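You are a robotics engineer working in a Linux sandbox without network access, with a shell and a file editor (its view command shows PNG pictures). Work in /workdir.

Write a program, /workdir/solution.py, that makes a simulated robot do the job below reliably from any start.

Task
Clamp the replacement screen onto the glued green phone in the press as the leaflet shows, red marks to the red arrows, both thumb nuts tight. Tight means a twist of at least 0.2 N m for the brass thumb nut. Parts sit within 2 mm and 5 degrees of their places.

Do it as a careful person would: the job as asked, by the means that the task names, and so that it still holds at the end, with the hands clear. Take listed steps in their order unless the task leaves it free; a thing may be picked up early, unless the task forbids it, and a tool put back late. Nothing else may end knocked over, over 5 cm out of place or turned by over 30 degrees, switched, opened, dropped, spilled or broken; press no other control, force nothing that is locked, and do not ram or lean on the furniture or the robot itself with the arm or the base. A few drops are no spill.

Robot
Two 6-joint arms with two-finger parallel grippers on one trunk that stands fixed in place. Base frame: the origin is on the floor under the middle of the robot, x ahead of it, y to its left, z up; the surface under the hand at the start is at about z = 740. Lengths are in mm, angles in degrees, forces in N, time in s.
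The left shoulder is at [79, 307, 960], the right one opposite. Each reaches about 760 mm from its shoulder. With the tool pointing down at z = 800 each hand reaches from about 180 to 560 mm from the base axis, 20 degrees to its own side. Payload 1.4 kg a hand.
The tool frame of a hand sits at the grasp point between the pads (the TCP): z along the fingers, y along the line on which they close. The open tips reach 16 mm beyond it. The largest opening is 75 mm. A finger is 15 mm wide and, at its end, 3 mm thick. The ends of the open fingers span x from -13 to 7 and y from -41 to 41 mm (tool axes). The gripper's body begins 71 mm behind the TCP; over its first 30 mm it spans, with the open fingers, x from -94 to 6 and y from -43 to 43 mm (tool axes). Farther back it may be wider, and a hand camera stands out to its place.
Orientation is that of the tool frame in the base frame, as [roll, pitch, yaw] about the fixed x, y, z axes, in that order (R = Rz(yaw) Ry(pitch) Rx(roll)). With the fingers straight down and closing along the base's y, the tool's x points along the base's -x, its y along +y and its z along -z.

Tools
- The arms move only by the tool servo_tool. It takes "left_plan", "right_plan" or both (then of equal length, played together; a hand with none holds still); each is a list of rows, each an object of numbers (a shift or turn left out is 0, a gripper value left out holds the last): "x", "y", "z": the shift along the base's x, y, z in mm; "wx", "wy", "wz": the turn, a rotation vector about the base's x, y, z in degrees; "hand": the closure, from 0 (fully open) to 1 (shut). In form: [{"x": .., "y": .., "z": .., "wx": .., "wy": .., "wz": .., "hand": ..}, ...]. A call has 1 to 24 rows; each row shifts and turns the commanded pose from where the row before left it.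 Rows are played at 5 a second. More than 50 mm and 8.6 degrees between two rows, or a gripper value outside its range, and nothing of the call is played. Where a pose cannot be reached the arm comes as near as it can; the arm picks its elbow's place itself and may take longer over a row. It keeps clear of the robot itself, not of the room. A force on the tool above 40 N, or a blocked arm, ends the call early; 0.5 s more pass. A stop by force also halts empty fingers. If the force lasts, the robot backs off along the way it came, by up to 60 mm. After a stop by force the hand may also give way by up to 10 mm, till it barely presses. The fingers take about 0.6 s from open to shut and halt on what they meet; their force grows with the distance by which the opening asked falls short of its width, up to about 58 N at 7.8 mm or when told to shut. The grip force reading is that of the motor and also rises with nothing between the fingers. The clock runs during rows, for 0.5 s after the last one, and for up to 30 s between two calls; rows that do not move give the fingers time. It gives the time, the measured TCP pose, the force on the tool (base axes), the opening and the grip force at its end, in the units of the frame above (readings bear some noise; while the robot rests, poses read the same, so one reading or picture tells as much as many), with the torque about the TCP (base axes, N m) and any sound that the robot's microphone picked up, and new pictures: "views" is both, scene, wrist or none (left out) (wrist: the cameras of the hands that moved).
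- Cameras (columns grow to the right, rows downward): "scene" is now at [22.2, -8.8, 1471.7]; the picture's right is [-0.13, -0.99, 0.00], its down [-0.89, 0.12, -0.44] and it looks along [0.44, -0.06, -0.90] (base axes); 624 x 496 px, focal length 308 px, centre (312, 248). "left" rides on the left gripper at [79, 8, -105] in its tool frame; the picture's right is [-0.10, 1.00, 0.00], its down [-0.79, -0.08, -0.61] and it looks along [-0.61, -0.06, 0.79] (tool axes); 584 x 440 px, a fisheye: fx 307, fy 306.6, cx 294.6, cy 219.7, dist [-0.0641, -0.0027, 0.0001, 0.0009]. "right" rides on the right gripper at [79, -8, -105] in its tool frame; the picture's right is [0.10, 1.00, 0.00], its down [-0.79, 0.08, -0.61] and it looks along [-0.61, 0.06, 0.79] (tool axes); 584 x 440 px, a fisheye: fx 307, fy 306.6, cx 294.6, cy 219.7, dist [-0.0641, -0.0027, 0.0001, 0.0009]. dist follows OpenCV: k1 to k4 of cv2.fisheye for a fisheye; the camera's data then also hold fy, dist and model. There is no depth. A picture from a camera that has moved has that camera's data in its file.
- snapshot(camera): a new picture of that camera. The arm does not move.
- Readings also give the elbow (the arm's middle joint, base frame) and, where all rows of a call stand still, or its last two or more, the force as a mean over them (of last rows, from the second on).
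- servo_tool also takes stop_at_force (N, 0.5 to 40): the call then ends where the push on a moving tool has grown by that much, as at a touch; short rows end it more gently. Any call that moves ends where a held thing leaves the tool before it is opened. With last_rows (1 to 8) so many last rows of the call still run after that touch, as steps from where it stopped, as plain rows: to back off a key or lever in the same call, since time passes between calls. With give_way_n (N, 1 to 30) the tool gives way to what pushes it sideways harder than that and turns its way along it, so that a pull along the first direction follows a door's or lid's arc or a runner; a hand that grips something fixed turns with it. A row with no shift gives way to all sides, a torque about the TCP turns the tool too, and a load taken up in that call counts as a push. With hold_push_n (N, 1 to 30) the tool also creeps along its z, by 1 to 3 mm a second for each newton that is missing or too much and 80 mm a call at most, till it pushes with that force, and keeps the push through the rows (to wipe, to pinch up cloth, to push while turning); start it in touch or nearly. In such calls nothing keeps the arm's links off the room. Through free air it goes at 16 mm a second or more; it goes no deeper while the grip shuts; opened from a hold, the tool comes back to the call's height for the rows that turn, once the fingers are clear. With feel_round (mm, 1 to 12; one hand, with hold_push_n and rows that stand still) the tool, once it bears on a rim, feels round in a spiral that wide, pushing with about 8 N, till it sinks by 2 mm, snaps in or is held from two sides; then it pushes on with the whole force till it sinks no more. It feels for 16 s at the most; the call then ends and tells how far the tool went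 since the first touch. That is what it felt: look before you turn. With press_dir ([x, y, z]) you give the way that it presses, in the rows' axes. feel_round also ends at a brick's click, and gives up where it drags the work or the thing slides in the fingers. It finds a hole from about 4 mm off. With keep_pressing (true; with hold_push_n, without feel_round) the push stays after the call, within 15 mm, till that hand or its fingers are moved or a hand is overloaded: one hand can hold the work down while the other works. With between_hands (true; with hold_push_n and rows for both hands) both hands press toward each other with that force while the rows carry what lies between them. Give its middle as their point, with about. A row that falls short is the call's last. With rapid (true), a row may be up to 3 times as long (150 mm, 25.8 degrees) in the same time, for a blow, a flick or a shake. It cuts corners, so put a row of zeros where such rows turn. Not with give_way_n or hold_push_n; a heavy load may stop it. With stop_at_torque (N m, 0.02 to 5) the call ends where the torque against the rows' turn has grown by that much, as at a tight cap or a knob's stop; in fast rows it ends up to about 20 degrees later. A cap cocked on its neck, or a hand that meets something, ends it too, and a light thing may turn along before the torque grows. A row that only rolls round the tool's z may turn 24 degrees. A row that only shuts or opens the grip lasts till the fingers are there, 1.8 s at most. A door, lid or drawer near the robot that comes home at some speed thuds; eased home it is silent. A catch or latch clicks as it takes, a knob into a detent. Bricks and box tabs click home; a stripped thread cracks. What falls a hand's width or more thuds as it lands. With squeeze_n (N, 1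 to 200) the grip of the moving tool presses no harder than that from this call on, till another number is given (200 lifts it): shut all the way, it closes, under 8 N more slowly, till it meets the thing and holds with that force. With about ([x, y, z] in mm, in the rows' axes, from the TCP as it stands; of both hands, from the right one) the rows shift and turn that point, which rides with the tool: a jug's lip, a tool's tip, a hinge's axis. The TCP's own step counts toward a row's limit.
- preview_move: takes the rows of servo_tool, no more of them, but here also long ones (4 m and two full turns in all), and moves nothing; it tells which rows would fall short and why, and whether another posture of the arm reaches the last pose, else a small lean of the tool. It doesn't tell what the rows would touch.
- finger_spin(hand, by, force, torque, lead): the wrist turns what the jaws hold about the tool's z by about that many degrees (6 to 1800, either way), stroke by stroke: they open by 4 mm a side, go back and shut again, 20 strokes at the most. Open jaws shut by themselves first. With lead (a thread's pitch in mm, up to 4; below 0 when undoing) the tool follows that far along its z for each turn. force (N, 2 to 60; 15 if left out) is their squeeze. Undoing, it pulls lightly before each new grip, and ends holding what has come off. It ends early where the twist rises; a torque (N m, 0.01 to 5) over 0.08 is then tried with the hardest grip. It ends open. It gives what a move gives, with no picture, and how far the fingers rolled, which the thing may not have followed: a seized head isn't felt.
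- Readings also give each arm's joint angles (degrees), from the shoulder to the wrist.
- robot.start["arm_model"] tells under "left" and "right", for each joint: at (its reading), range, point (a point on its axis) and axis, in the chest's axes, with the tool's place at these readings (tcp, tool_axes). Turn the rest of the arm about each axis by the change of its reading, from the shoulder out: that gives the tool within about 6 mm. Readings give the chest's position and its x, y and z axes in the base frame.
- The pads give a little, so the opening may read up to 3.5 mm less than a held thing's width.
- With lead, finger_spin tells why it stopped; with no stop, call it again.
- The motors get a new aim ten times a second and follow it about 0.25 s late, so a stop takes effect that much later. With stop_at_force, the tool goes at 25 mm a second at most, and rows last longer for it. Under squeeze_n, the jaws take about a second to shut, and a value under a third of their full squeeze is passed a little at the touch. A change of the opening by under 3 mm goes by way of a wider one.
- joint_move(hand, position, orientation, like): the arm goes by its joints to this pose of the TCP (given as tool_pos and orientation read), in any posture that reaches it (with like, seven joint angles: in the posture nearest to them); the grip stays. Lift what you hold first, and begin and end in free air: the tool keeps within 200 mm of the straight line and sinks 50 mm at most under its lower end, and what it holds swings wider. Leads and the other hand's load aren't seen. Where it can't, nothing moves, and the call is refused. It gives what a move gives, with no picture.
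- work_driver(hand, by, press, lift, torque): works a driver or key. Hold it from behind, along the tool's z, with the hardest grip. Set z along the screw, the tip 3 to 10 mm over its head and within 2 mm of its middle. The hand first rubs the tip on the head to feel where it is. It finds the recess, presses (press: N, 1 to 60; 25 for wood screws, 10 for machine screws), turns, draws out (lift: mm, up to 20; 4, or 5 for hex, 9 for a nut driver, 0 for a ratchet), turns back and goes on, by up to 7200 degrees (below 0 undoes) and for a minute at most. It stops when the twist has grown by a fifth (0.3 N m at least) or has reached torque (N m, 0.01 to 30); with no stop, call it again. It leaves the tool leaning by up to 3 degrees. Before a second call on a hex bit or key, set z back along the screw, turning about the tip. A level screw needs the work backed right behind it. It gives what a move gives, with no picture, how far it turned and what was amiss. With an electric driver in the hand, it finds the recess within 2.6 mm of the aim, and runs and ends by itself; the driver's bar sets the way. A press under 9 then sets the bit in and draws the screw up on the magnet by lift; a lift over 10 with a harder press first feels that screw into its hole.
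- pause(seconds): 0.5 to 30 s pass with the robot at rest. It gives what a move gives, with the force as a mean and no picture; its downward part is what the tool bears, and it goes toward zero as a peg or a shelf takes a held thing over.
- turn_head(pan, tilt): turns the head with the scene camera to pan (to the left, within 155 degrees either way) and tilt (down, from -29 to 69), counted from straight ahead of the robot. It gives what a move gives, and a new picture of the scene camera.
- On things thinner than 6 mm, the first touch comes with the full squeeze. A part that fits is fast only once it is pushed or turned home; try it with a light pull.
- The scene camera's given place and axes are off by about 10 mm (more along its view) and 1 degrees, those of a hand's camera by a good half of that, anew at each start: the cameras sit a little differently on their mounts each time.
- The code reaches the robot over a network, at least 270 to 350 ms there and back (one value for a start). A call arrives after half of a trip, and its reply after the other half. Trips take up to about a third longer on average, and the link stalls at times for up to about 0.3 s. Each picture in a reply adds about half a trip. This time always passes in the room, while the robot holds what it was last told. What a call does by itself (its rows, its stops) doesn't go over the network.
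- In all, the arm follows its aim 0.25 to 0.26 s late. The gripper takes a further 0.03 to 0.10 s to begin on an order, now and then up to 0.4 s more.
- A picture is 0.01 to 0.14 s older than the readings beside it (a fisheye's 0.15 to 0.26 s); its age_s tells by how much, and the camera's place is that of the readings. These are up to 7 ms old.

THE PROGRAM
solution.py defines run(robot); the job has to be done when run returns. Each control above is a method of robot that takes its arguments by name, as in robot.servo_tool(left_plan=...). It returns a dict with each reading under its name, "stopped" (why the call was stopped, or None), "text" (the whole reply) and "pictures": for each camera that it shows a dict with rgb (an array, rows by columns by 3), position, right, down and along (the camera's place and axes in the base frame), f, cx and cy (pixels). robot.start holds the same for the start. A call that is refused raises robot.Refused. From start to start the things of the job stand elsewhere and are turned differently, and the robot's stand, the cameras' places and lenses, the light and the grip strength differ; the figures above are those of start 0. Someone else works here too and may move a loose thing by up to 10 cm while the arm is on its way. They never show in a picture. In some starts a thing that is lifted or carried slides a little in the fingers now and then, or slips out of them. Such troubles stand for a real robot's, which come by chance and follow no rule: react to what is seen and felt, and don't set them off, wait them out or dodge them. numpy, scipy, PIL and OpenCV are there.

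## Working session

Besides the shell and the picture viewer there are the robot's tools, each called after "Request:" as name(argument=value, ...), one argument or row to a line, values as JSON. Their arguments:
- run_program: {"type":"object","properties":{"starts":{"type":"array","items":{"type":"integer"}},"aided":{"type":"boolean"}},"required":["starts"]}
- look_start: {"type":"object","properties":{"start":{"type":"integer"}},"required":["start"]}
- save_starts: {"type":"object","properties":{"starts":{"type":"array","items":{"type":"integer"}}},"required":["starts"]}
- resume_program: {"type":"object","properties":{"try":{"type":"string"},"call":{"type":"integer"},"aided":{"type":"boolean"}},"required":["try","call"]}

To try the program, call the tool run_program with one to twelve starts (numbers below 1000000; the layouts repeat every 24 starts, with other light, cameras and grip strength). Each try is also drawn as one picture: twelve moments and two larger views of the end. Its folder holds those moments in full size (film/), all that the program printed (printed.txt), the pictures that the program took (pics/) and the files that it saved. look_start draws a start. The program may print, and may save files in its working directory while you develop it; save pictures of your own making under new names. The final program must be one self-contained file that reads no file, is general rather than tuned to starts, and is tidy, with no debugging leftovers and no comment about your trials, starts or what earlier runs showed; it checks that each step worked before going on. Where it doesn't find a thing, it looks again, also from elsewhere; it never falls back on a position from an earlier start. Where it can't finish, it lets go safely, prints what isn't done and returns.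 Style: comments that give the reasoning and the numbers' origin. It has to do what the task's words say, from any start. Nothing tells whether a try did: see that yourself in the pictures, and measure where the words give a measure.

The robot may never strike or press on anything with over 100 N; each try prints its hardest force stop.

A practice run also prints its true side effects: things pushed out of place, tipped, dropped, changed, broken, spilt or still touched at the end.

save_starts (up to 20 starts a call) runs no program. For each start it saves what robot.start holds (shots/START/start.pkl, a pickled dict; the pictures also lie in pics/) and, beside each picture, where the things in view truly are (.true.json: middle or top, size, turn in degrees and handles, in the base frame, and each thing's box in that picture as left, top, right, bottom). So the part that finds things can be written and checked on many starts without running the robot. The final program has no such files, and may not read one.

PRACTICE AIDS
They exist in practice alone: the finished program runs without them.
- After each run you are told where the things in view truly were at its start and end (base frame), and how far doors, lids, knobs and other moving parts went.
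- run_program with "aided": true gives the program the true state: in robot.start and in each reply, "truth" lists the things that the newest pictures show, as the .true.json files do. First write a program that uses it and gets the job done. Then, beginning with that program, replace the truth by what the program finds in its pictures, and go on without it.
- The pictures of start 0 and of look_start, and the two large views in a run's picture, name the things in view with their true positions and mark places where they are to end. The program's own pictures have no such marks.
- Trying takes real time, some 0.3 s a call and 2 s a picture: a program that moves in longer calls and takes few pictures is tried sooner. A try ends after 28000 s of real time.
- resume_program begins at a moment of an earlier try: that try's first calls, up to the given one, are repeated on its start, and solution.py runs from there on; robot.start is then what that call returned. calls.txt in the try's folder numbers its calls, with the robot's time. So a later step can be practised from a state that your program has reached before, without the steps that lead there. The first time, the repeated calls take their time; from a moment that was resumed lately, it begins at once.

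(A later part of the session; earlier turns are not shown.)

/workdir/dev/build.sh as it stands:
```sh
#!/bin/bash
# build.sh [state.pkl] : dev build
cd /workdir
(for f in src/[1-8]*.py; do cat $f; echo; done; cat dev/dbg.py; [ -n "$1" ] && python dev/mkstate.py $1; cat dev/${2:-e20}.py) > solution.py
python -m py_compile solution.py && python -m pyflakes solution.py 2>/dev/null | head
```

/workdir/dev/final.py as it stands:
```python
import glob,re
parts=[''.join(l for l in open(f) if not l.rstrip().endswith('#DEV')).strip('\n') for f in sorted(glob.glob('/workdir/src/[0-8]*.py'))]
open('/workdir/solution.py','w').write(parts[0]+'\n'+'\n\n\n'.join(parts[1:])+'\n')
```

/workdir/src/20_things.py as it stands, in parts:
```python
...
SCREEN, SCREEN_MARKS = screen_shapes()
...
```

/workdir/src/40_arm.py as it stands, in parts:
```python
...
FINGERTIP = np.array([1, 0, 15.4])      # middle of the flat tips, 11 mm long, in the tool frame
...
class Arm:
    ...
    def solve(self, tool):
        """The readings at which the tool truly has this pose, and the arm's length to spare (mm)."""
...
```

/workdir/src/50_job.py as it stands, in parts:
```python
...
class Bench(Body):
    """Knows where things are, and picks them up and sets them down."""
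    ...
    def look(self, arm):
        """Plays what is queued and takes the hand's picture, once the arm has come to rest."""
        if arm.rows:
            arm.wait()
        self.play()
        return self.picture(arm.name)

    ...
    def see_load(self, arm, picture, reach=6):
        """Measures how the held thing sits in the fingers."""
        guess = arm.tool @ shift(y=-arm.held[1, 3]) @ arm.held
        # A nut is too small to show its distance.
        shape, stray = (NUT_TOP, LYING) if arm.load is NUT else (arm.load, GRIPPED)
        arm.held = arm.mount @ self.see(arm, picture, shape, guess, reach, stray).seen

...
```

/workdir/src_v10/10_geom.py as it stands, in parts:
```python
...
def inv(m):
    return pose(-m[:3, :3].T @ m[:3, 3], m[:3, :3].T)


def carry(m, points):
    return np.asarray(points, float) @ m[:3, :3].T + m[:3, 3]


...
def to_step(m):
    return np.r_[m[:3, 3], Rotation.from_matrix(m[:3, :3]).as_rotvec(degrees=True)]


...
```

```bash
cd /workdir && cat dev/dbg.py dev/e20.py dev/mkstate.py dev/mont.py; cat dev/lg.sh dev/sh.sh dev/res.py| head -80; cat dev/fake.py | head -60
```

```text
# ---- development hooks
import pickle
np.set_printoptions(precision=2,suppress=True,linewidth=170)
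_ORDER=[];_LOG=[];_N=[0]
def _note(self,arm,picture,shape,guess,fit,score):
    print(f'  see#{picture.n} {arm.name[0]} {shape.name} score {score:.2f} share {fit.share:.2f} hits {fit.hits:.0f} at',to_step(arm.camera@fit.seen),'vs guess',to_step(inv(guess)@arm.camera@fit.seen),'off',arm.offsets)
    _LOG.append(dict(n=picture.n,arm=arm.name,shape=shape.name,seen=fit.seen,info=fit.information,joints=arm.joints,mount=arm.mount,opening=arm.opening,guess=guess,camera=arm.camera,share=fit.share))
    pickle.dump(_LOG,open('log.pkl','wb'))
Job.note=_note
_pic=Body.picture
def _picture(self,camera):
    p=_pic(self,camera);p.n=_N[0];return p
Body.picture=_picture
class Spy:
    def __init__(s,r):
        s._r=r;s.last={};s.start=r.start;s.Refused=r.Refused
        if not {'left','right'}<=set(r.start.get('pictures') or {}):
            s.start=s.pause(seconds=.5);s.start['pictures']={c:s.snapshot(camera=c)['pictures'][c] for c in ('left','right')}
    def __getattr__(s,k):
        f=getattr(s._r,k)
        def g(**kw):
            _N[0]+=1;r=f(**kw);s.last={**getattr(s,'last',{}),**r}
            if r.get('pictures'): _ORDER.extend([_N[0]]*len(r['pictures']));pickle.dump(_ORDER,open('order.pkl','wb'))
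            extra=[l for l in r.get('text','').split('\n') if l and not l.startswith(('left_','right_','clock','chest','head pan')) and 'joints allow' not in l]
            if k!='snapshot' and (extra or r.get('stopped')): print(f'  !call {_N[0]} {k}',r.get('stopped'),extra)
            return r
        return g
_settle=Body.settle
def _st(self,arm,tool,*a,**k):
    n=_N[0];ok=_settle(self,arm,tool,*a,**k)
    print(f'  settle in {_N[0]-n} calls, to call {_N[0]}',np.r_[arm.tips[:3,3]-carry(tool,FINGERTIP),to_step(arm.tool@inv(tool))[3:]])
    return ok
Body.settle=_st
_nudge=Body.nudge
def _nd(self,arm,error):
    if error.__qualname__.startswith('Body'): print('    nudge',error(arm.joints),arm.joints,arm.aim-arm.joints,round(arm.droop,2))
    return _nudge(self,arm,error)
Body.nudge=_nd
def tr(j,tag=''):
    T=j.robot.last.get('truth') or []
    if T: print('  TRUTH',tag,'; '.join('%s %s %d t%d'%(t['name'].split()[-1] if 'board' not in t['name'] else t['name'][:5],','.join('%d'%v for v in t['centre']),t['yaw'],t['tilt']) for t in T if 'leaflet' not in t['name']))
def save(j,name):
    pickle.dump(dict(arms=[(a.belief,a.doubt,a.mount,a.anchor) for a in j.arms],places={k.name:v for k,v in j.places.items()},stack={k.name:v for k,v in j.stack.items()},homes={k.name:v for k,v in j.homes.items()},fumbled=j.fumbled,nuts=j.nuts,on_stud={a.name:v for a,v in j.on_stud.items()},friction={a.name:v for a,v in j.friction.items()},clamped=j.clamped,loads=[(a.load and a.load.name,a.held,a.taken_at) for a in j.arms]),open(name+'.pkl','wb'))
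def restore(j,S):
    SH={v.name:v for v in globals().values() if isinstance(v,Shape)}
    for a,s in zip(j.arms,S['arms']): a.belief,a.doubt,a.mount,a.anchor=s
    j.retake_aims();j.tuned=True;j.fumbled=S.get('fumbled',1);S.setdefault('homes',{'press':S.get('home')})
    for k in ('places','stack','homes'): setattr(j,k,{SH[n]:v for n,v in S[k].items()})
    j.friction.update({getattr(j,n):v for n,v in S.get('friction',{}).items()});j.clamped=S.get('clamped',False)
    for a,s in zip(j.arms,S.get('loads',[])): a.load,a.held,a.taken_at=SH.get(s[0]),s[1],s[2]
    j.nuts=S['nuts'];j.on_stud={getattr(j,n):S['on_stud'][n] for n in S['on_stud']}
def _wrap(name):
    f=getattr(Job,name)
    def g(self,*a,**k):
        print('==',name,[getattr(x,'name',None) or (x[:3,3].round().tolist() if hasattr(x,'shape') and x.shape==(4,4) else x) for x in a],'call',_N[0],'t',getattr(self.robot,'last',{}).get('clock'))
        if name in ('lay','put_nut_on','clamp','tidy_up','free_hands') and self.tuned: save(self,'s%d'%_N[0])
        try: return f(self,*a,**k)
        finally: tr(self,name)
    setattr(Job,name,g)
for _k in ('orient','survey','slide_press','slide_board','shelve_nut','pick_nut','pick_part','place_part','inspect','put_nut_on','spin_nut','tighten_nut','tidy_up','set_down','put_back','lay','clamp','free_hands','tip_nut_over','hub_is_up','turn_nut_over'): _wrap(_k)
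def logged(body):
    def run(robot):
        import sys,traceback
        out=sys.stdout;sys.stdout=open('log.txt','w',buffering=1);msg='ok'
        try: body(Spy(robot))
        except Exception as e: traceback.print_exc(file=sys.stdout);msg='FAIL '+repr(e)[:200]
        sys.stdout=out;print(msg)
    return run
_run=run
_work=Job.work
def _w(self):
    import traceback,sys
    if 'STATE' in globals() and not self.tuned: restore(self,STATE)
    try: _work(self)
    except Trouble as t: print('TROUBLE call',_N[0],t,'|',' '.join(f.name for f in traceback.extract_tb(sys.exc_info()[2]) if len(f.name)>2));_TR.append(str(t));self.setbacks+=25*(_TR.count(str(t))>=7);raise
Job.work=_w;_TR=[]
def run(robot):
    def body(r):
        _run(r);r.snapshot(camera='scene');print('END',r.last['clock'],'calls',_N[0])
    logged(body)(robot)
    print(_TR,[l for l in open('log.txt') if l.startswith(('The screen is','Not done','END'))])
import sys,base64
print('import base64\nSTATE=pickle.loads(base64.b64decode(%r))'%base64.b64encode(open(sys.argv[1],'rb').read()))
import pickle,numpy as np,cv2,json
for g in range(4):
    ims=[]
    for s in range(g*6,g*6+6):
        d=pickle.load(open(f'shots/{s}/start.pkl','rb'))
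        im=d['pictures']['scene']['rgb'][:,:,::-1].copy()
        cv2.putText(im,str(s),(5,20),0,0.7,(0,0,255),2)
        ims.append(im)
    cv2.imwrite(f'view/m{g}.png',np.vstack([np.hstack(ims[:3]),np.hstack(ims[3:])]))
for s in range(24):
    T={}
    for c in ('scene','left','right'):
        for t in json.load(open(f'shots/{s}/pics/000_{c}.true.json'))['things']:
            T[(t['name'],tuple(t['centre']))]=t
    print(s)
    for t in T.values(): print('   ',t['name'],t['centre'],t['size'],t['yaw'],t['tilt'],t['foot_top_z'], {k:v for k,v in t.items() if k not in('name','centre','size','yaw','tilt','foot_top_z','box')} or '')
#!/bin/bash
# usage: lg.sh run [from-pattern [to-pattern]] : compact log
f=$(ls -d /workdir/runs/$1)/log.txt
sed -n "/${2:-.}/,/${3:-NEVER}/p" $f | grep -v TRUTH | sed 's/ off \[.*//; s/score [0-9.]* //; s/ at \[[^]]*\]//; s/  */ /g' | cut -c1-170
#!/bin/bash
grep -v "nudge\|press score\|^misfit" /workdir/runs/$1*/log.txt | grep -v "TRUTH \(orient\|survey\|lay\|put_back\|inspect\)" | sed 's/ off \[.*//; s/score [0-9.]* //; s/  */ /g; s/; nut.*; black/; black/' | grep -v "^==\|^Look" | cut -c1-${W:-170}
import glob,re,numpy as np,json,sys
np.set_printoptions(precision=2,suppress=True,linewidth=170)
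R={}
for f in sorted(glob.glob(f'/workdir/runs/{sys.argv[1]}/log.txt')):
    L=open(f).read().split('\n');last=None
    for i,l in enumerate(L):
        if l.startswith('misfit'): last=np.array(re.findall(r'\[([^]]*)\]',l)[0].split(),float)
        if l.startswith('RESULT'):
            n=l.split()[1];v=np.array(re.findall(r'\[([^]]*)\]',l)[0].split(),float)
            R.setdefault(n,[]).append(v)
            if n in sys.argv[2:]: print(f.split('start')[1][:-8],n,v,last[[0,1,2,5]],re.findall(r'(?:%s|base) [^;]*'%n,L[i+1]))
for n,v in R.items(): print(n,np.mean(v,0),np.std(v,0))
# smoke test of the code paths with a crude stand-in (no pictures): catches typos before a long run
import sys;sys.path.insert(0,'/workdir/dev')
from a31 import *
import lib,time
d,L=load_run('035_start0');j=load(d,8)
def play(**o):
    for a in j.arms:
        for r in a.rows:
            if 'hand' in r: a.opening=75*(1-r['hand'])
        if a.rows: a.joints=a.goal=np.clip(a.joints,*a.aim-LAGS)+np.random.randn(6)*.03
        a.rows=[]
j.play=play;j.picture=lambda c:None;Arm.grips=lambda s,w:True
j.see=lambda arm,p,shape,guess,*a,**k:Fit(inv(arm.camera)@guess,np.eye(6)*10,100,100)
j.survey=lambda:None;j.brass_hides_stud=lambda *a:True;j.retake_aims=lambda:None
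def bear(arm,**o): arm.joints=arm.goal=arm.aim=arm.solve(over(arm.tool,-9 if o else -5))[0]
j.bear_down=bear
t=time.time()
j.places[PHONE]=shift(60,-150)@j.places[PHONE]@turn('x',12);j.put_back(j.left,PHONE);print('put',time.time()-t)
j.setbacks=1
try: j.work()
except Trouble as e: print(e)
j.tidy_up();print(time.time()-t)
```

```bash
cd /workdir && head -5 runs/060_start136/calls.txt | cut -c1-400; ls runs/060_start136/pics | head -120 | tr '\n' ' '; grep -n "turn_head" runs/060_start136/calls.txt | cut -c1-80 | head; grep -n "turn_head" runs/060_start142/calls.txt | cut -c1-80
```

```text
1 2.6 s servo_tool
2 4.0 s turn_head
3 17.3 s snapshot
4 18.5 s snapshot
5 23.4 s servo_tool
000_left.json 000_left.png 000_right.json 000_right.png 000_scene.json 000_scene.png 002_scene.json 002_scene.png 003_left.json 003_left.png 005_right.json 005_right.png 008_left.json 008_left.png 009_right.json 009_right.png 013_left.json 013_left.png 015_right.json 015_right.png 034_left.json 034_left.png 035_right.json 035_right.png 042_left.json 042_left.png 044_left.json 044_left.png 054_left.json 054_left.png 057_left.json 057_left.png 059_left.json 059_left.png 061_left.json 061_left.png 064_left.json 064_left.png 066_left.json 066_left.png 068_left.json 068_left.png 071_left.json 071_left.png 073_left.json 073_left.png 080_left.json 080_left.png 094_left.json 094_left.png 097_left.json 097_left.png 124_scene.json 124_scene.png 127_left.json 127_left.png 128_right.json 128_right.png 134_left.json 134_left.png 136_left.json 136_left.png 138_left.json 138_left.png 166_scene.json 166_scene.png 168_left.json 168_left.png 169_right.json 169_right.png 175_left.json 175_left.png 177_left.json 177_left.png 180_left.json 180_left.png 210_scene.json 210_scene.png 212_left.json 212_left.png 213_right.json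 213_right.png 219_left.json 219_left.png 222_left.json 222_left.png 224_scene.json 224_scene.png 226_left.json 226_left.png 227_right.json 227_right.png 233_left.json 233_left.png 236_left.json 236_left.png 238_scene.json 238_scene.png 240_left.json 240_left.png 241_right.json 241_right.png 246_left.json 246_left.png 250_left.json 250_left.png 252_scene.json 252_scene.png 254_left.json 254_left.png 255_right.json 255_right.png 260_left.json 260_left.png 263_left.json 263_left.png 267_left.json 267_left.png 269_scene.json 269_scene.png 2:2 4.0 s turn_head
98:98 223.8 s turn_head
135:135 308.3 s turn_head
175:175 397.1 s turn_head
188:188 438.4 s turn_head
201:201 480.1 s turn_head
214:214 521.8 s turn_head
230:230 579.4 s turn_head
242:242 618.9 s turn_head
254:254 659.6 s turn_head
2:2 3.7 s turn_head
56:56 110.7 s turn_head
77:77 169.0 s turn_head
151:151 323.9 s turn_head
175:175 388.0 s turn_head
222:222 514.2 s turn_head
290:290 638.1 s turn_head
326:326 712.9 s turn_head
367:367 794.0 s turn_head
406:406 869.6 s turn_head
425:425 930.9 s turn_head
466:466 1011.8 s turn_head
504:504 1087.9 s turn_head
545:545 1169.9 s turn_head
561:561 1213.9 s turn_head
587:587 1282.7 s turn_head
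628:628 1364.4 s turn_head
646:646 1413.3 s turn_head
668:668 1469.7 s turn_head
672:672 1485.7 s turn_head
676:676 1501.4 s turn_head
680:680 1517.2 s turn_head
684:684 1532.5 s turn_head
688:688 1548.4 s turn_head
692:692 1564.0 s turn_head
```

```bash
cd /workdir && cat > dev/tile.py <<'E'
import sys,cv2,numpy as np,glob
run,out,cols=sys.argv[1],sys.argv[2],int(sys.argv[3]);ims=[]
for n in sys.argv[4:]:
    f=sorted(glob.glob(f'/workdir/runs/{run}/pics/{n}*.png'))[0];im=cv2.resize(cv2.imread(f),(584,440))
    cv2.putText(im,f.split('/')[-1],(5,20),0,.6,(0,0,255),2);ims.append(im)
while len(ims)%cols: ims.append(ims[0]*0)
cv2.imwrite(f'/workdir/view/{out}.png',np.vstack([np.hstack(ims[i:i+cols]) for i in range(0,len(ims),cols)]))
E
python dev/tile.py 060_start136 t136a 3 094_left 097_left 134_left 136_left 138_left 175_left 177_left 180_left 219_left; sed -n 72,135p runs/060_start136/calls.txt | tr '\n' ';' | sed 's/servo_tool/sv/g'
```

```text
72 145.4 s sv;73 150.7 s sv;74 151.1 s snapshot;75 153.7 s sv;76 154.0 s snapshot;77 156.5 s sv;78 157.8 s sv;79 163.9 s sv;80 166.3 s sv;81 172.4 s sv;82 174.9 s sv;83 181.0 s sv;84 183.6 s sv;85 189.6 s sv;86 192.3 s sv;87 198.4 s sv;88 201.0 s sv;89 202.3 s sv;90 203.6 s sv;91 204.9 s sv;92 206.3 s sv;93 207.5 s sv;94 208.8 s sv;95 214.8 s sv;96 216.7 s sv;97 222.3 s sv;98 223.8 s turn_head;99 236.1 s sv;100 236.5 s snapshot;101 238.0 s snapshot;102 243.2 s sv;103 244.4 s joint_move;104 245.4 s joint_move;105 249.7 s sv;106 250.1 s snapshot;107 256.9 s sv;108 257.3 s snapshot;109 261.3 s sv;110 261.6 s snapshot;111 265.8 s sv;112 267.2 s sv;113 268.5 s sv;114 269.8 s sv;115 271.5 s sv;116 272.9 s sv;117 274.1 s sv;118 275.4 s sv;119 276.7 s sv;120 278.2 s sv;121 279.5 s sv;122 280.8 s sv;123 282.1 s sv;124 283.4 s sv;125 284.7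 s sv;126 286.0 s sv;127 287.3 s sv;128 289.4 s sv;129 290.8 s sv;130 292.1 s sv;131 293.3 s sv;132 298.9 s sv;133 304.6 s sv;134 306.6 s sv;135 308.3 s turn_head;
```

View /workdir/view/t136a.png

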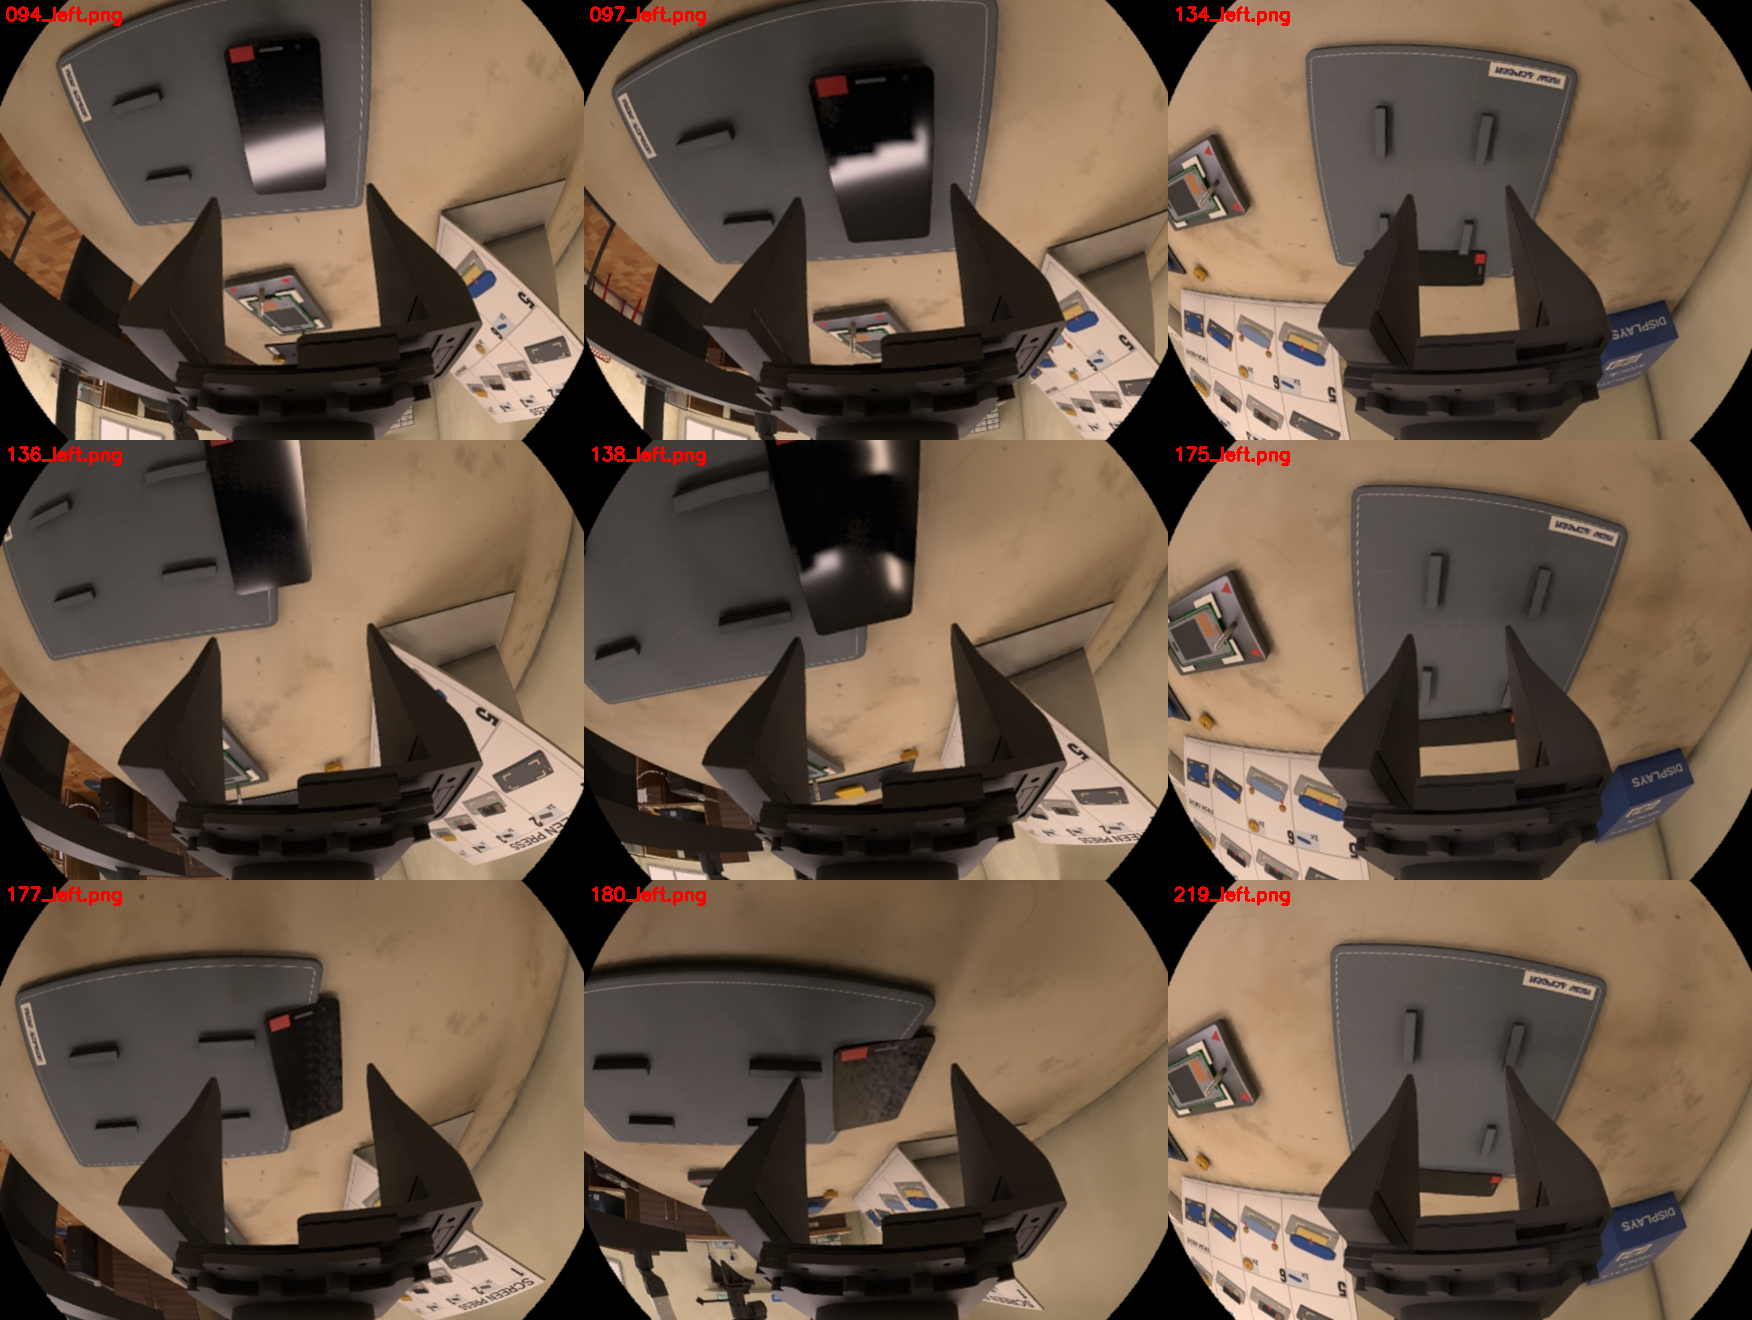

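```bash
cd /workdir && cat > dev/peek.py <<'E'
def run(robot):
    r=robot.pause(seconds=.5)
    for k in r:
        if k.startswith(('left_','right_')) and k.endswith(('pos','orientation','force','width','angles')): print(k,r[k],end='; ')
    for c in ('left','right','scene'):
        r=robot.snapshot(camera=c)
    print([(t['name'],t['centre'],t['yaw'],t['tilt']) for t in r.get('truth',[]) if 'leaflet' not in t['name']])
E
cp dev/peek.py solution.py
```

```text
(no output)
```

Request:
resume_program(
  try="060_start136",
  call=78,
  aided=true,
)

```text
start 136: the program ran to its end; ended at 161 s after 4 calls; force stops 0; side effects: none; picture: runs/061_start136/film.png
truly, at the start (base frame, mm): glued green phone middle [492.0, 300.0, 757.0], turned -102.0 degrees; replacement screen middle [586.0, 281.0, 754.0], turned -102.0 degrees; yellow rubber pad middle [480.0, -279.0, 756.0], turned -94.0 degrees; blue pressure plate middle [567.0, -285.0, 757.0], turned -94.0 degrees; brass thumb nut middle [610.0, -110.0, 747.0], turned 39.0 degrees; brass thumb nut middle [370.0, -231.0, 753.0], turned -138.0 degrees; black press board middle [484.0, -279.0, 747.0], turned -94.0 degrees; screen press base middle [515.0, -20.0, 765.0], turned -90.0 degrees; grey screen board middle [537.0, 291.0, 746.0], turned -102.0 degrees
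truly, at the end (base frame, mm): glued green phone middle [463.0, 9.0, 758.0], turned -87.0 degrees; replacement screen middle [550.0, 285.0, 754.0], turned -101.0 degrees; yellow rubber pad middle [480.0, -279.0, 756.0], turned -94.0 degrees; blue pressure plate middle [567.0, -285.0, 757.0], turned -94.0 degrees; brass thumb nut middle [610.0, -110.0, 747.0], turned 39.0 degrees; brass thumb nut middle [370.0, -231.0, 753.0], turned -138.0 degrees; grey screen board middle [501.0, 296.0, 746.0], turned -101.0 degrees; screen press base middle [463.0, 9.0, 765.0], turned -87.0 degrees; black press board middle [484.0, -279.0, 747.0], turned -94.0 degrees; blue stock carton middle [850.0, 570.0, 777.0], turned -87.0 degrees; press leaflet middle [766.0, -63.0, 873.0], turned -89.0 degrees
left_tool_pos [558.1, 294.0, 771.6]; left_orientation [-177.1, 16.0, 82.7]; left_force [-0.2, -0.3, 0.7]; left_mean force [-0.54, -0.25, 0.6]; left_gripper_width 74.4; left_grip_force 0.1; left_joint angles [0.4, 67.9, 0.0, 45.4, 71.6, 74.5, -98.0]; right_tool_pos [245.1, -474.3, 896.3]; right_orientation [-178.5, -0.3, 139.4]; right_force [1.4, -0.7, -1.5]; right_mean force [0.66, -0.4, -0.38]; right_gripper_width 44.6; right_grip_force 0.1; right_joint angles [-42.0, 9.0, 0.0, 114.3, 56.9, 91.5, -1.4]; [('glued green phone', [463.0, 9.0, 758.0], -87.0, 0), ('replacement screen', [550.0, 285.0, 754.0], -101.0, 0), ('yellow rubber pad', [480.0, -279.0, 756.0], -94.0, 0), ('blue pressure plate', [567.0, -285.0, 757.0], -94.0, 0), ('brass thumb nut', [610.0, -110.0, 747.0], 39.0, 0), ('brass thumb nut', [370.0, -231.0, 753.0], -138.0, 0), ('grey screen board', [501.0, 296.0, 746.0], -101.0, 0), ('screen press base', [463.0, 9.0, 765.0], -87.0, 0), ('black press board', [484.0, -279.0,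 747.0], -94.0, 0), ('blue stock carton', [850.0, 570.0, 777.0], -87.0, 0)]
```

Request:
resume_program(
  try="060_start136",
  call=79,
  aided=true,
)

```text
start 136: the program ran to its end; ended at 167 s after 4 calls; force stops 0; side effects: sp screen is still touched; picture: runs/062_start136/film.png
truly, at the start (base frame, mm): glued green phone middle [492.0, 300.0, 757.0], turned -102.0 degrees; replacement screen middle [586.0, 281.0, 754.0], turned -102.0 degrees; yellow rubber pad middle [480.0, -279.0, 756.0], turned -94.0 degrees; blue pressure plate middle [567.0, -285.0, 757.0], turned -94.0 degrees; brass thumb nut middle [610.0, -110.0, 747.0], turned 39.0 degrees; brass thumb nut middle [370.0, -231.0, 753.0], turned -138.0 degrees; black press board middle [484.0, -279.0, 747.0], turned -94.0 degrees; screen press base middle [515.0, -20.0, 765.0], turned -90.0 degrees; grey screen board middle [537.0, 291.0, 746.0], turned -102.0 degrees
truly, at the end (base frame, mm): glued green phone middle [463.0, 9.0, 758.0], turned -87.0 degrees; replacement screen middle [580.0, 279.0, 754.0], turned -102.0 degrees; yellow rubber pad middle [480.0, -279.0, 756.0], turned -94.0 degrees; blue pressure plate middle [567.0, -285.0, 757.0], turned -94.0 degrees; brass thumb nut middle [610.0, -110.0, 747.0], turned 39.0 degrees; brass thumb nut middle [370.0, -231.0, 753.0], turned -138.0 degrees; grey screen board middle [501.0, 296.0, 746.0], turned -101.0 degrees; screen press base middle [463.0, 9.0, 765.0], turned -87.0 degrees; black press board middle [484.0, -279.0, 747.0], turned -94.0 degrees; blue stock carton middle [850.0, 570.0, 777.0], turned -87.0 degrees; press leaflet middle [766.0, -63.0, 873.0], turned -89.0 degrees
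left_tool_pos [558.4, 293.2, 772.1]; left_orientation [-177.2, 15.9, 82.6]; left_force [-0.1, 1.0, -0.1]; left_mean force [-0.11, 0.14, 0.01]; left_gripper_width 0.1; left_grip_force 0.0; left_joint angles [0.5, 67.9, 0.0, 45.4, 71.6, 74.6, -98.0]; right_tool_pos [245.2, -474.2, 896.5]; right_orientation [-178.5, -0.3, 139.4]; right_force [1.3, 0.2, -1.0]; right_mean force [0.55, -0.55, -0.34]; right_gripper_width 44.6; right_grip_force 0.1; right_joint angles [-42.0, 9.0, 0.0, 114.3, 56.9, 91.5, -1.4]; [('glued green phone', [463.0, 9.0, 758.0], -87.0, 0), ('replacement screen', [580.0, 279.0, 754.0], -102.0, 1), ('yellow rubber pad', [480.0, -279.0, 756.0], -94.0, 0), ('blue pressure plate', [567.0, -285.0, 757.0], -94.0, 0), ('brass thumb nut', [610.0, -110.0, 747.0], 39.0, 0), ('brass thumb nut', [370.0, -231.0, 753.0], -138.0, 0), ('grey screen board', [501.0, 296.0, 746.0], -101.0, 0), ('screen press base', [463.0, 9.0, 765.0], -87.0, 0), ('black press board', [484.0, -279.0, 747.0], -94.0, 0), ('blue stock carton', [850.0, 570.0, 777.0], -87.0, 0)]
```

```bash
cd /workdir && python dev/final.py; ls runs/060_start142/pics | grep png | tr '\n' ' ' | sed 's/.png//g; s/_left/l/g; s/_right/r/g; s/_scene/S/g'
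```

```text
000l 000r 000S 002S 003l 005r 008l 009r 014l 015r 038l 039r 046l 048l 073S 076l 077r 083l 086l 092l 099S 102l 103r 109l 114l 116l 127l 129l 131l 134l 136l 142l 144l 150l 152l 154l 156l 159l 161l 163l 165l 172r 174r 183S 185l 186r 192r 194r 201r 203r 210S 212l 213r 219r 225r 227r 230r 244l 251r 253r 262S 264l 265r 270r 273r 279r 281r 283r 285r 287r 289r 291r 294r 296r 298r 300r 302r 304r 306r 311r 317r 319r 328r 334S 336l 337r 342r 345r 348r 372S 374l 375r 380r 383r 385r 415S 417l 418r 423r 426r 428r 455S 457l 458r 463r 466r 468r 475S 477l 478r 483r 486r 488r 517S 519l 520r 525r 528r 530r 556S 558l 559r 564r 567r 569r 598S 600l 601r 606r 609r 611r 614S 616l 617r 622r 625r 627r 641S 643l 644r 649r 652r 654r 683S 685l 686r 691r 697r 699r 701S 703l 704r 709r 711r 713r 719r 723S 725l 727S 729l 731S 733l 735S 737l 739S 741l 743S 745l 747S 749l 
```

```bash
cd /workdir && python dev/tile.py 060_start142 t142a 3 328_r 337_r 345_r 348_r 385_r 428_r 468_r 488_r 530_r;  python dev/tile.py 060_start142 t142b 3 569_r 611_r 627_r 654_r 686_r 699_r 704_r 709_r 711_r
```

```text
(no output)
```

View /workdir/view/t142a.png

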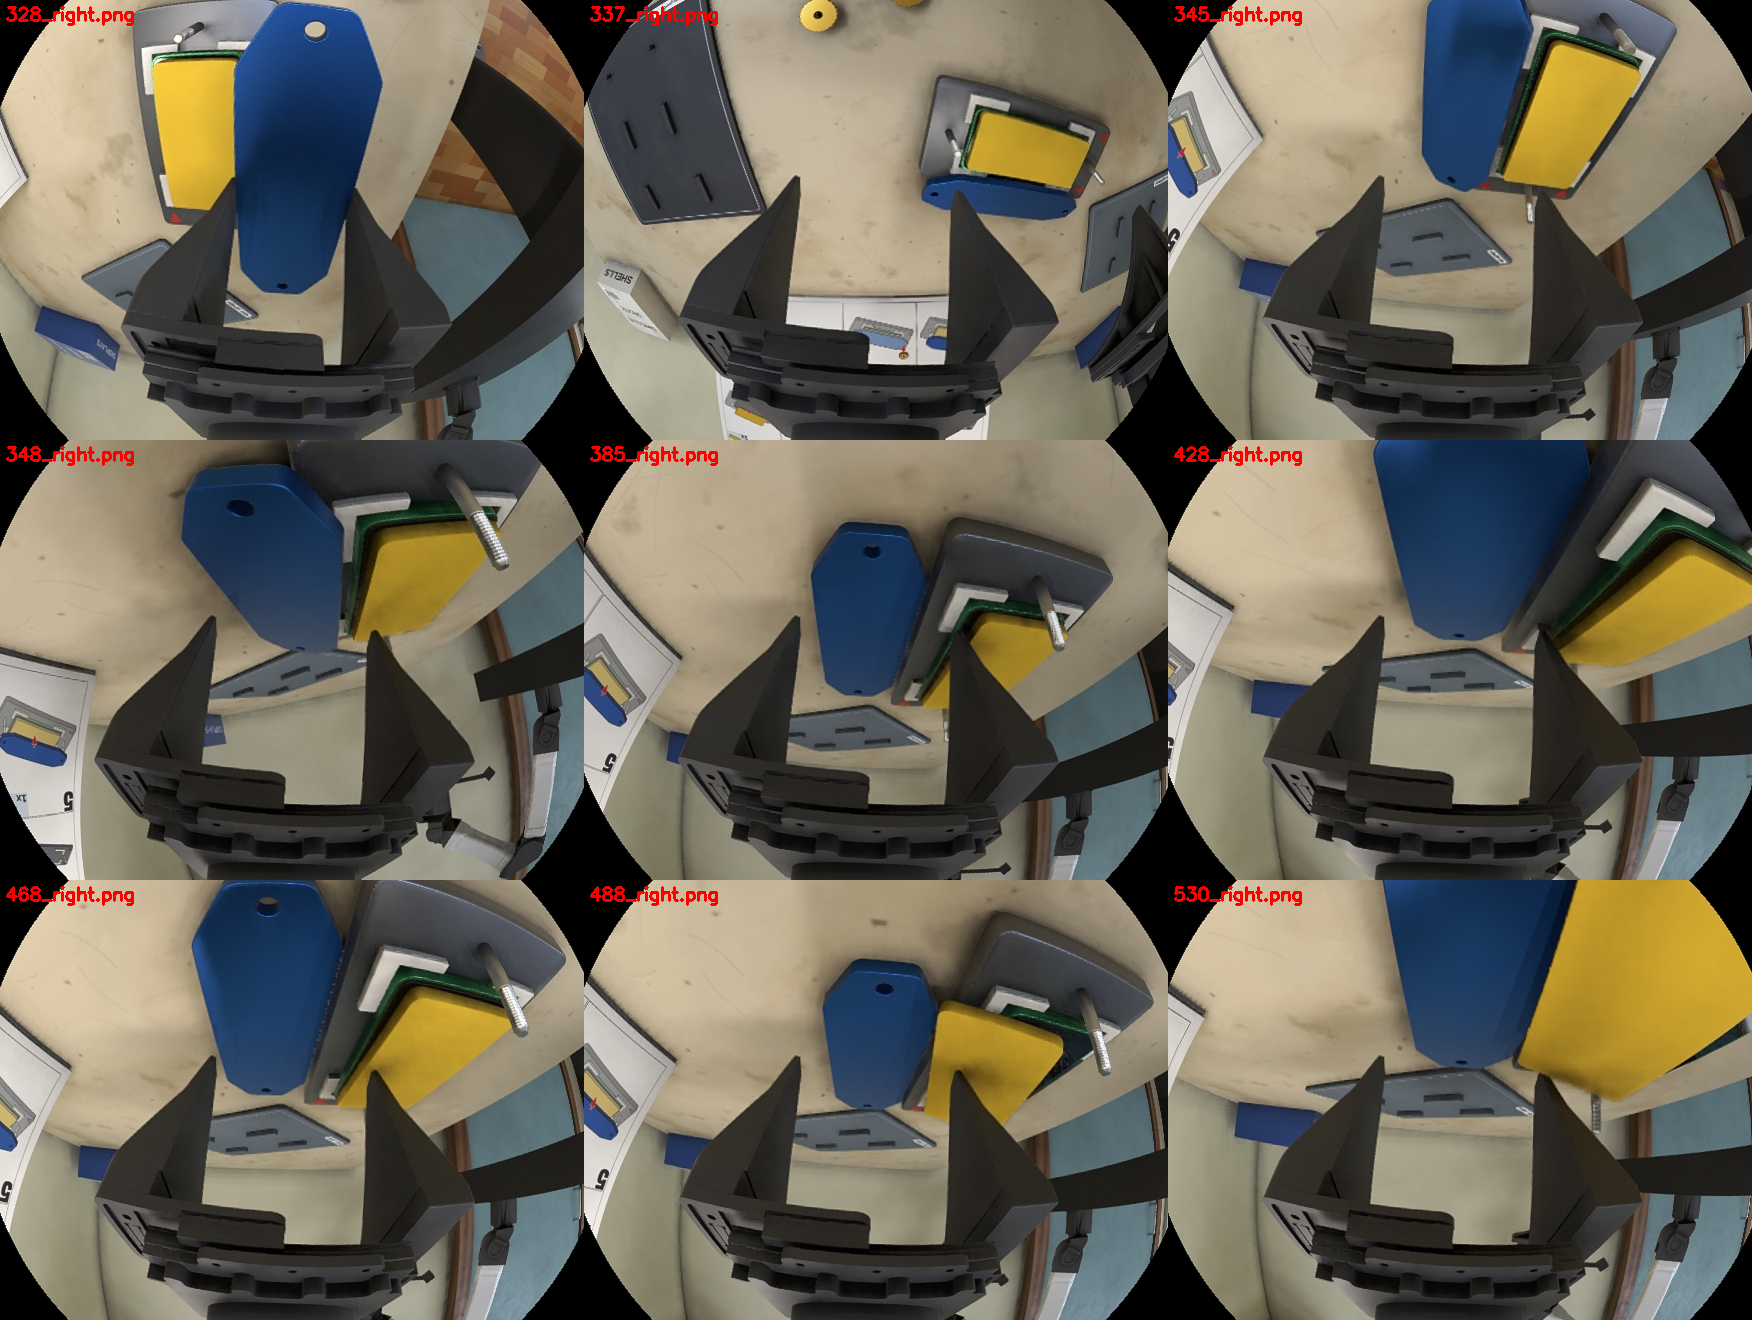

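View /workdir/view/t142b.png

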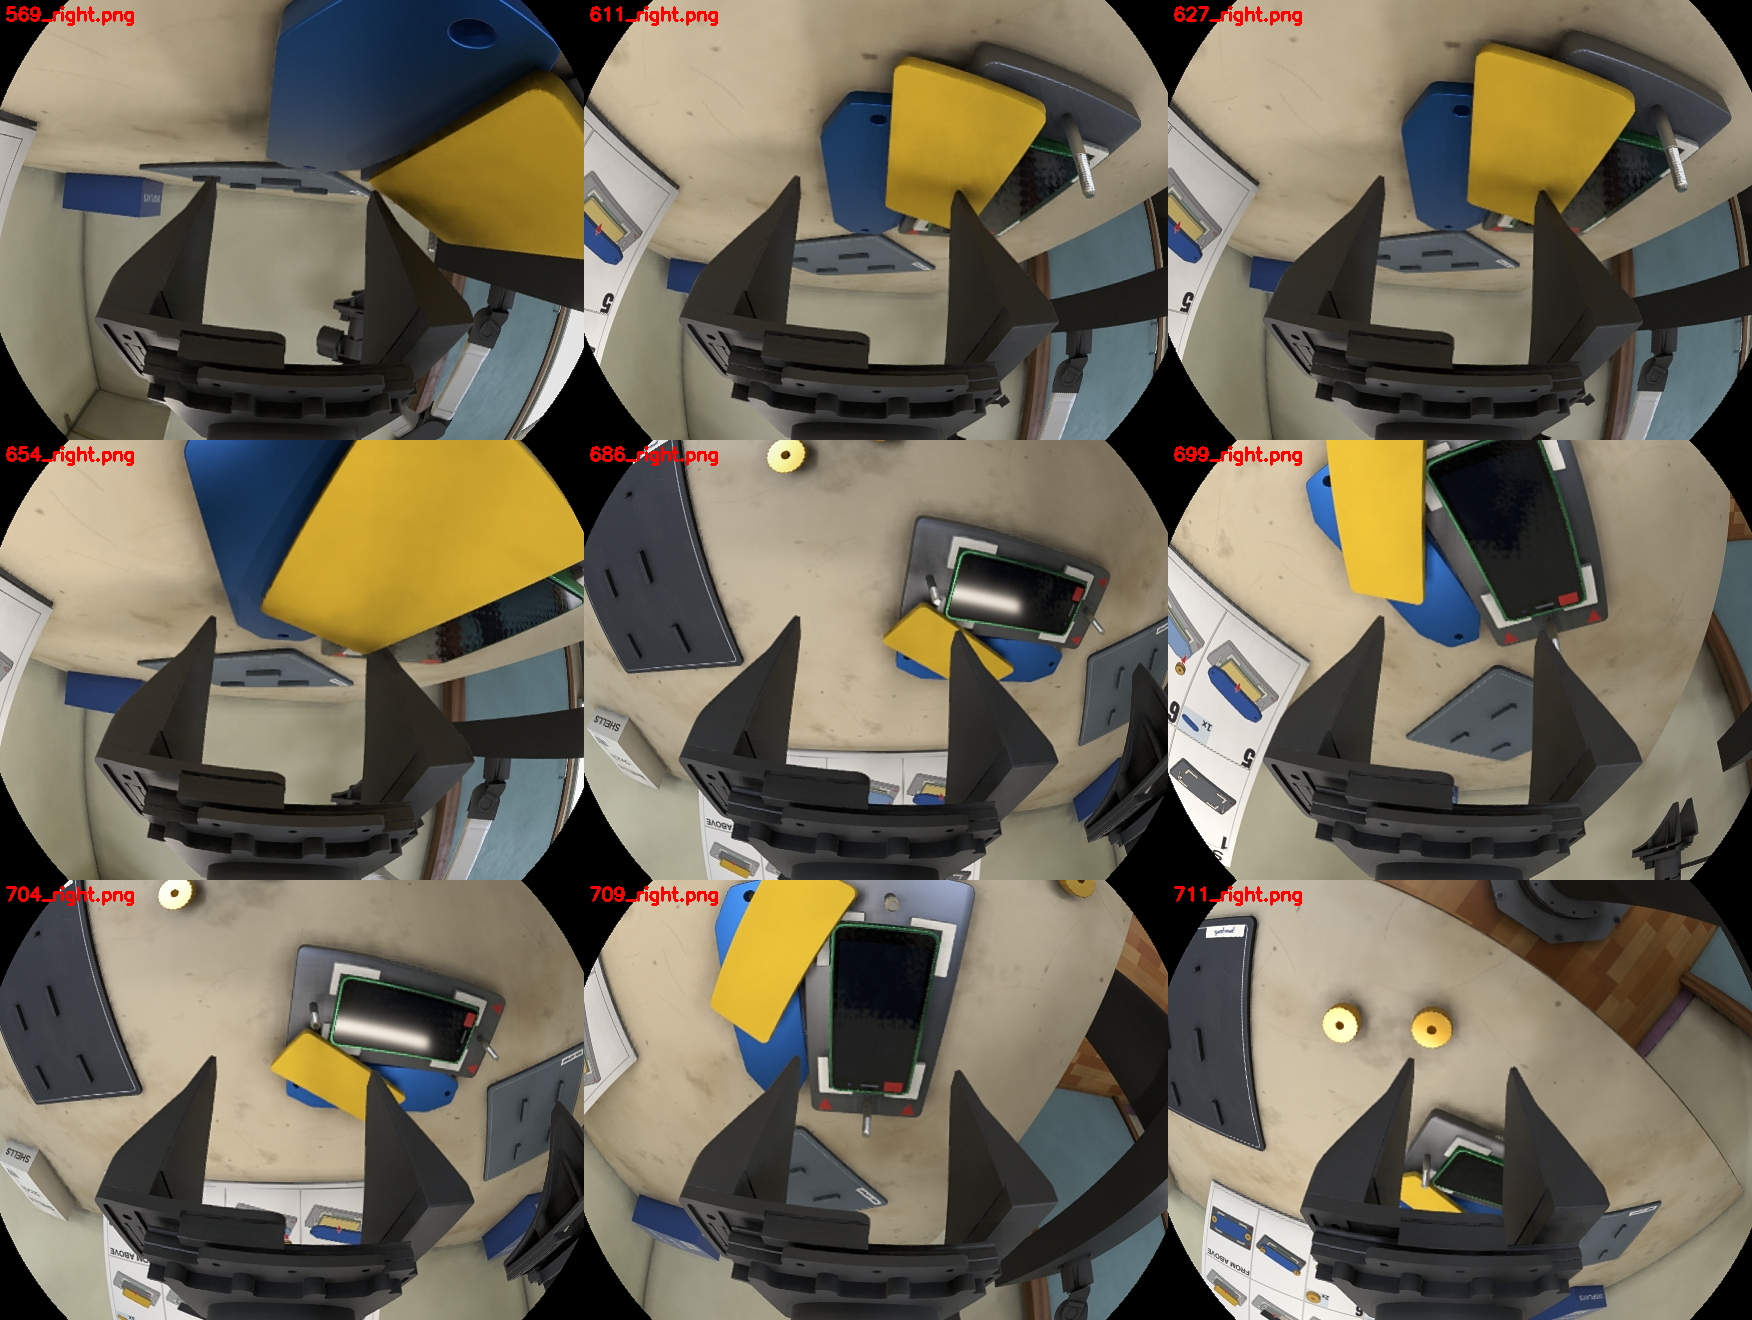

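```bash
cd /workdir && cp -r src src_v1 && cat > dev/e30.py <<'E'
exec_end=None
_g=Bench.grasp
class Done(Exception): pass
def _grasp(self,arm,tool,shape,where,squeeze):
    rel=inv(where)@tool
    print('GRASP',shape.name,'tips z',carry(rel,[FINGERTIP+(x,y,0) for x in(-5.5,5.5) for y in(-27.5,27.5)])[:,2],'where',to_step(where),'spare',arm.solve(tool))
    _g(self,arm,tool,shape,where,squeeze)
    if shape is SCREEN:
        self.see_load(arm,self.look(arm),12)
        print('HELD tips z',carry(inv(arm.held),[FINGERTIP+(x,y,0) for x in(-5.5,5.5) for y in(-27.5,27.5)])[:,2]);raise Done
Bench.grasp=_grasp
E
cat dev/e20.py >> dev/e30.py; sed -i 's/_TR.count(str(t))>=7/_TR.count(str(t))>=1 and "screen" in str(t)/' dev/e30.py; bash dev/build.sh "" e30; grep -h "shut screen" runs/05[678]*/log.txt | head -50
```

```text
shut screen 54.2 [ 0.52 -0.36 -2.87] 
shut screen 55.6 [ 1.36  0.53 -5.81] 
shut screen 54.2 [ 0.96  0.36 -1.19] 
shut screen 54.1 [-0.38  0.25 -2.16] 
shut screen 54.4 [ 0.46 -0.15 -2.97] 
shut screen 54.1 [-0.53 -0.48 -2.01] 
shut screen 54.0 [-0.46 -1.21 -2.11] 
shut screen 53.8 [-1.03 -1.16 -1.59] 
shut screen 54.1 [ 1.22 -0.1  -2.11] 
shut screen 54.2 [-0.76 -0.3  -3.4 ] 
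shut screen 54.2 [ 2.25  0.98 -1.97] 
shut screen 53.9 [ 1.03 -1.09 -2.85] 
shut screen 54.1 [ 0.51 -0.72 -2.59] 
shut screen 54.3 [ 0.75 -1.81 -4.  ] 
shut screen 54.3 [-0.84 -1.96 -2.89] 
shut screen 54.3 [-0.13  0.82 -3.1 ] 
shut screen 54.0 [-0.23  0.18 -2.99] 
shut screen 54.3 [-0.94 -1.34 -2.49] 
shut screen 54.1 [-0.66  2.03 -2.2 ] 
shut screen 54.3 [-1.08  0.89 -4.36] 
shut screen 54.3 [-0.32  0.66 -0.76] 
shut screen 54.0 [-0.04  0.19 -2.15] 
shut screen 54.5 [ 0.38 -2.68 -5.2 ] 
shut screen 54.5 [ 0.38 -1.55 -3.46] 
shut screen 54.0 [-1.04 -0.45 -2.26] 
shut screen 54.3 [ 1.16  1.29 -0.82] 
shut screen 54.2 [ 1.02 -0.41 -2.99] 
shut screen 55.8 [-1.61  0.34 -2.51] 
shut screen 54.3 [ 0.21  0.45 -2.72] 
shut screen 53.9 [ 0.38 -0.85 -3.19] 
shut screen 54.3 [-0.22 -0.44 -3.25] 
shut screen 54.0 [ 1.08 -0.27 -1.18] 
shut screen 53.8 [-0.87 -1.06 -3.83] 
shut screen 54.2 [ 0.04  1.33 -0.83] 
shut screen 54.2 [-0.99 -0.7  -1.11] blocked
shut screen 54.1 [ 0.56 -1.92 -2.46] 
shut screen 54.0 [ 0.51 -0.47 -2.63] 
shut screen 53.9 [ 1.73  0.07 -1.87] 
shut screen 54.5 [ 0.58 -0.33 -3.32] 
```

Request:
run_program(
  starts=[136,129],
  aided=true,
)

```text
start 136: the program ran to its end; ended at 167 s after 86 calls; force stops 0; side effects: sp screen is still touched; picture: runs/063_start136/film.png
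truly, at the start (base frame, mm): glued green phone middle [492.0, 300.0, 757.0], turned -102.0 degrees; replacement screen middle [586.0, 281.0, 754.0], turned -102.0 degrees; yellow rubber pad middle [480.0, -279.0, 756.0], turned -94.0 degrees; blue pressure plate middle [567.0, -285.0, 757.0], turned -94.0 degrees; brass thumb nut middle [610.0, -110.0, 747.0], turned 39.0 degrees; brass thumb nut middle [370.0, -231.0, 753.0], turned -138.0 degrees; black press board middle [484.0, -279.0, 747.0], turned -94.0 degrees; screen press base middle [515.0, -20.0, 765.0], turned -90.0 degrees; grey screen board middle [537.0, 291.0, 746.0], turned -102.0 degrees
truly, at the end (base frame, mm): glued green phone middle [462.0, 9.0, 758.0], turned -88.0 degrees; replacement screen middle [553.0, 285.0, 825.0], turned -101.0 degrees; yellow rubber pad middle [480.0, -279.0, 756.0], turned -94.0 degrees; blue pressure plate middle [567.0, -285.0, 757.0], turned -94.0 degrees; brass thumb nut middle [610.0, -110.0, 747.0], turned 39.0 degrees; brass thumb nut middle [370.0, -231.0, 753.0], turned -138.0 degrees; grey screen board middle [502.0, 297.0, 746.0], turned -101.0 degrees; screen press base middle [462.0, 8.0, 765.0], turned -88.0 degrees; black press board middle [484.0, -279.0, 747.0], turned -94.0 degrees; press leaflet middle [766.0, -63.0, 873.0], turned -89.0 degrees; blue stock carton middle [850.0, 570.0, 777.0], turned -87.0 degrees
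FAIL Done()
[] []

start 129: the program ran to its end; ended at 198 s after 110 calls; force stops 0; side effects: sp screen is still touched; picture: runs/063_start129/film.png
truly, at the start (base frame, mm): glued green phone middle [501.0, 179.0, 757.0], turned -68.0 degrees; replacement screen middle [590.0, 214.0, 754.0], turned -68.0 degrees; yellow rubber pad middle [569.0, -376.0, 756.0], turned -97.0 degrees; blue pressure plate middle [657.0, -386.0, 757.0], turned -97.0 degrees; brass thumb nut middle [459.0, -157.0, 747.0], turned 43.0 degrees; brass thumb nut middle [529.0, -463.0, 753.0], turned -40.0 degrees; grey screen board middle [544.0, 196.0, 746.0], turned -68.0 degrees; black press board middle [573.0, -376.0, 747.0], turned -97.0 degrees
truly, at the end (base frame, mm): glued green phone middle [448.0, -40.0, 758.0], turned -88.0 degrees; replacement screen middle [587.0, 214.0, 820.0], turned -68.0 degrees; yellow rubber pad middle [569.0, -373.0, 756.0], turned -97.0 degrees; blue pressure plate middle [657.0, -384.0, 757.0], turned -97.0 degrees; brass thumb nut middle [484.0, -428.0, 753.0], turned 4.0 degrees; brass thumb nut middle [528.0, -460.0, 753.0], turned -40.0 degrees; grey screen board middle [544.0, 196.0, 746.0], turned -68.0 degrees; screen press base middle [448.0, -40.0, 765.0], turned -88.0 degrees; black press board middle [573.0, -374.0, 747.0], turned -97.0 degrees; blue stock carton middle [950.0, 470.0, 777.0], turned -87.0 degrees
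FAIL Done()
[] []
```

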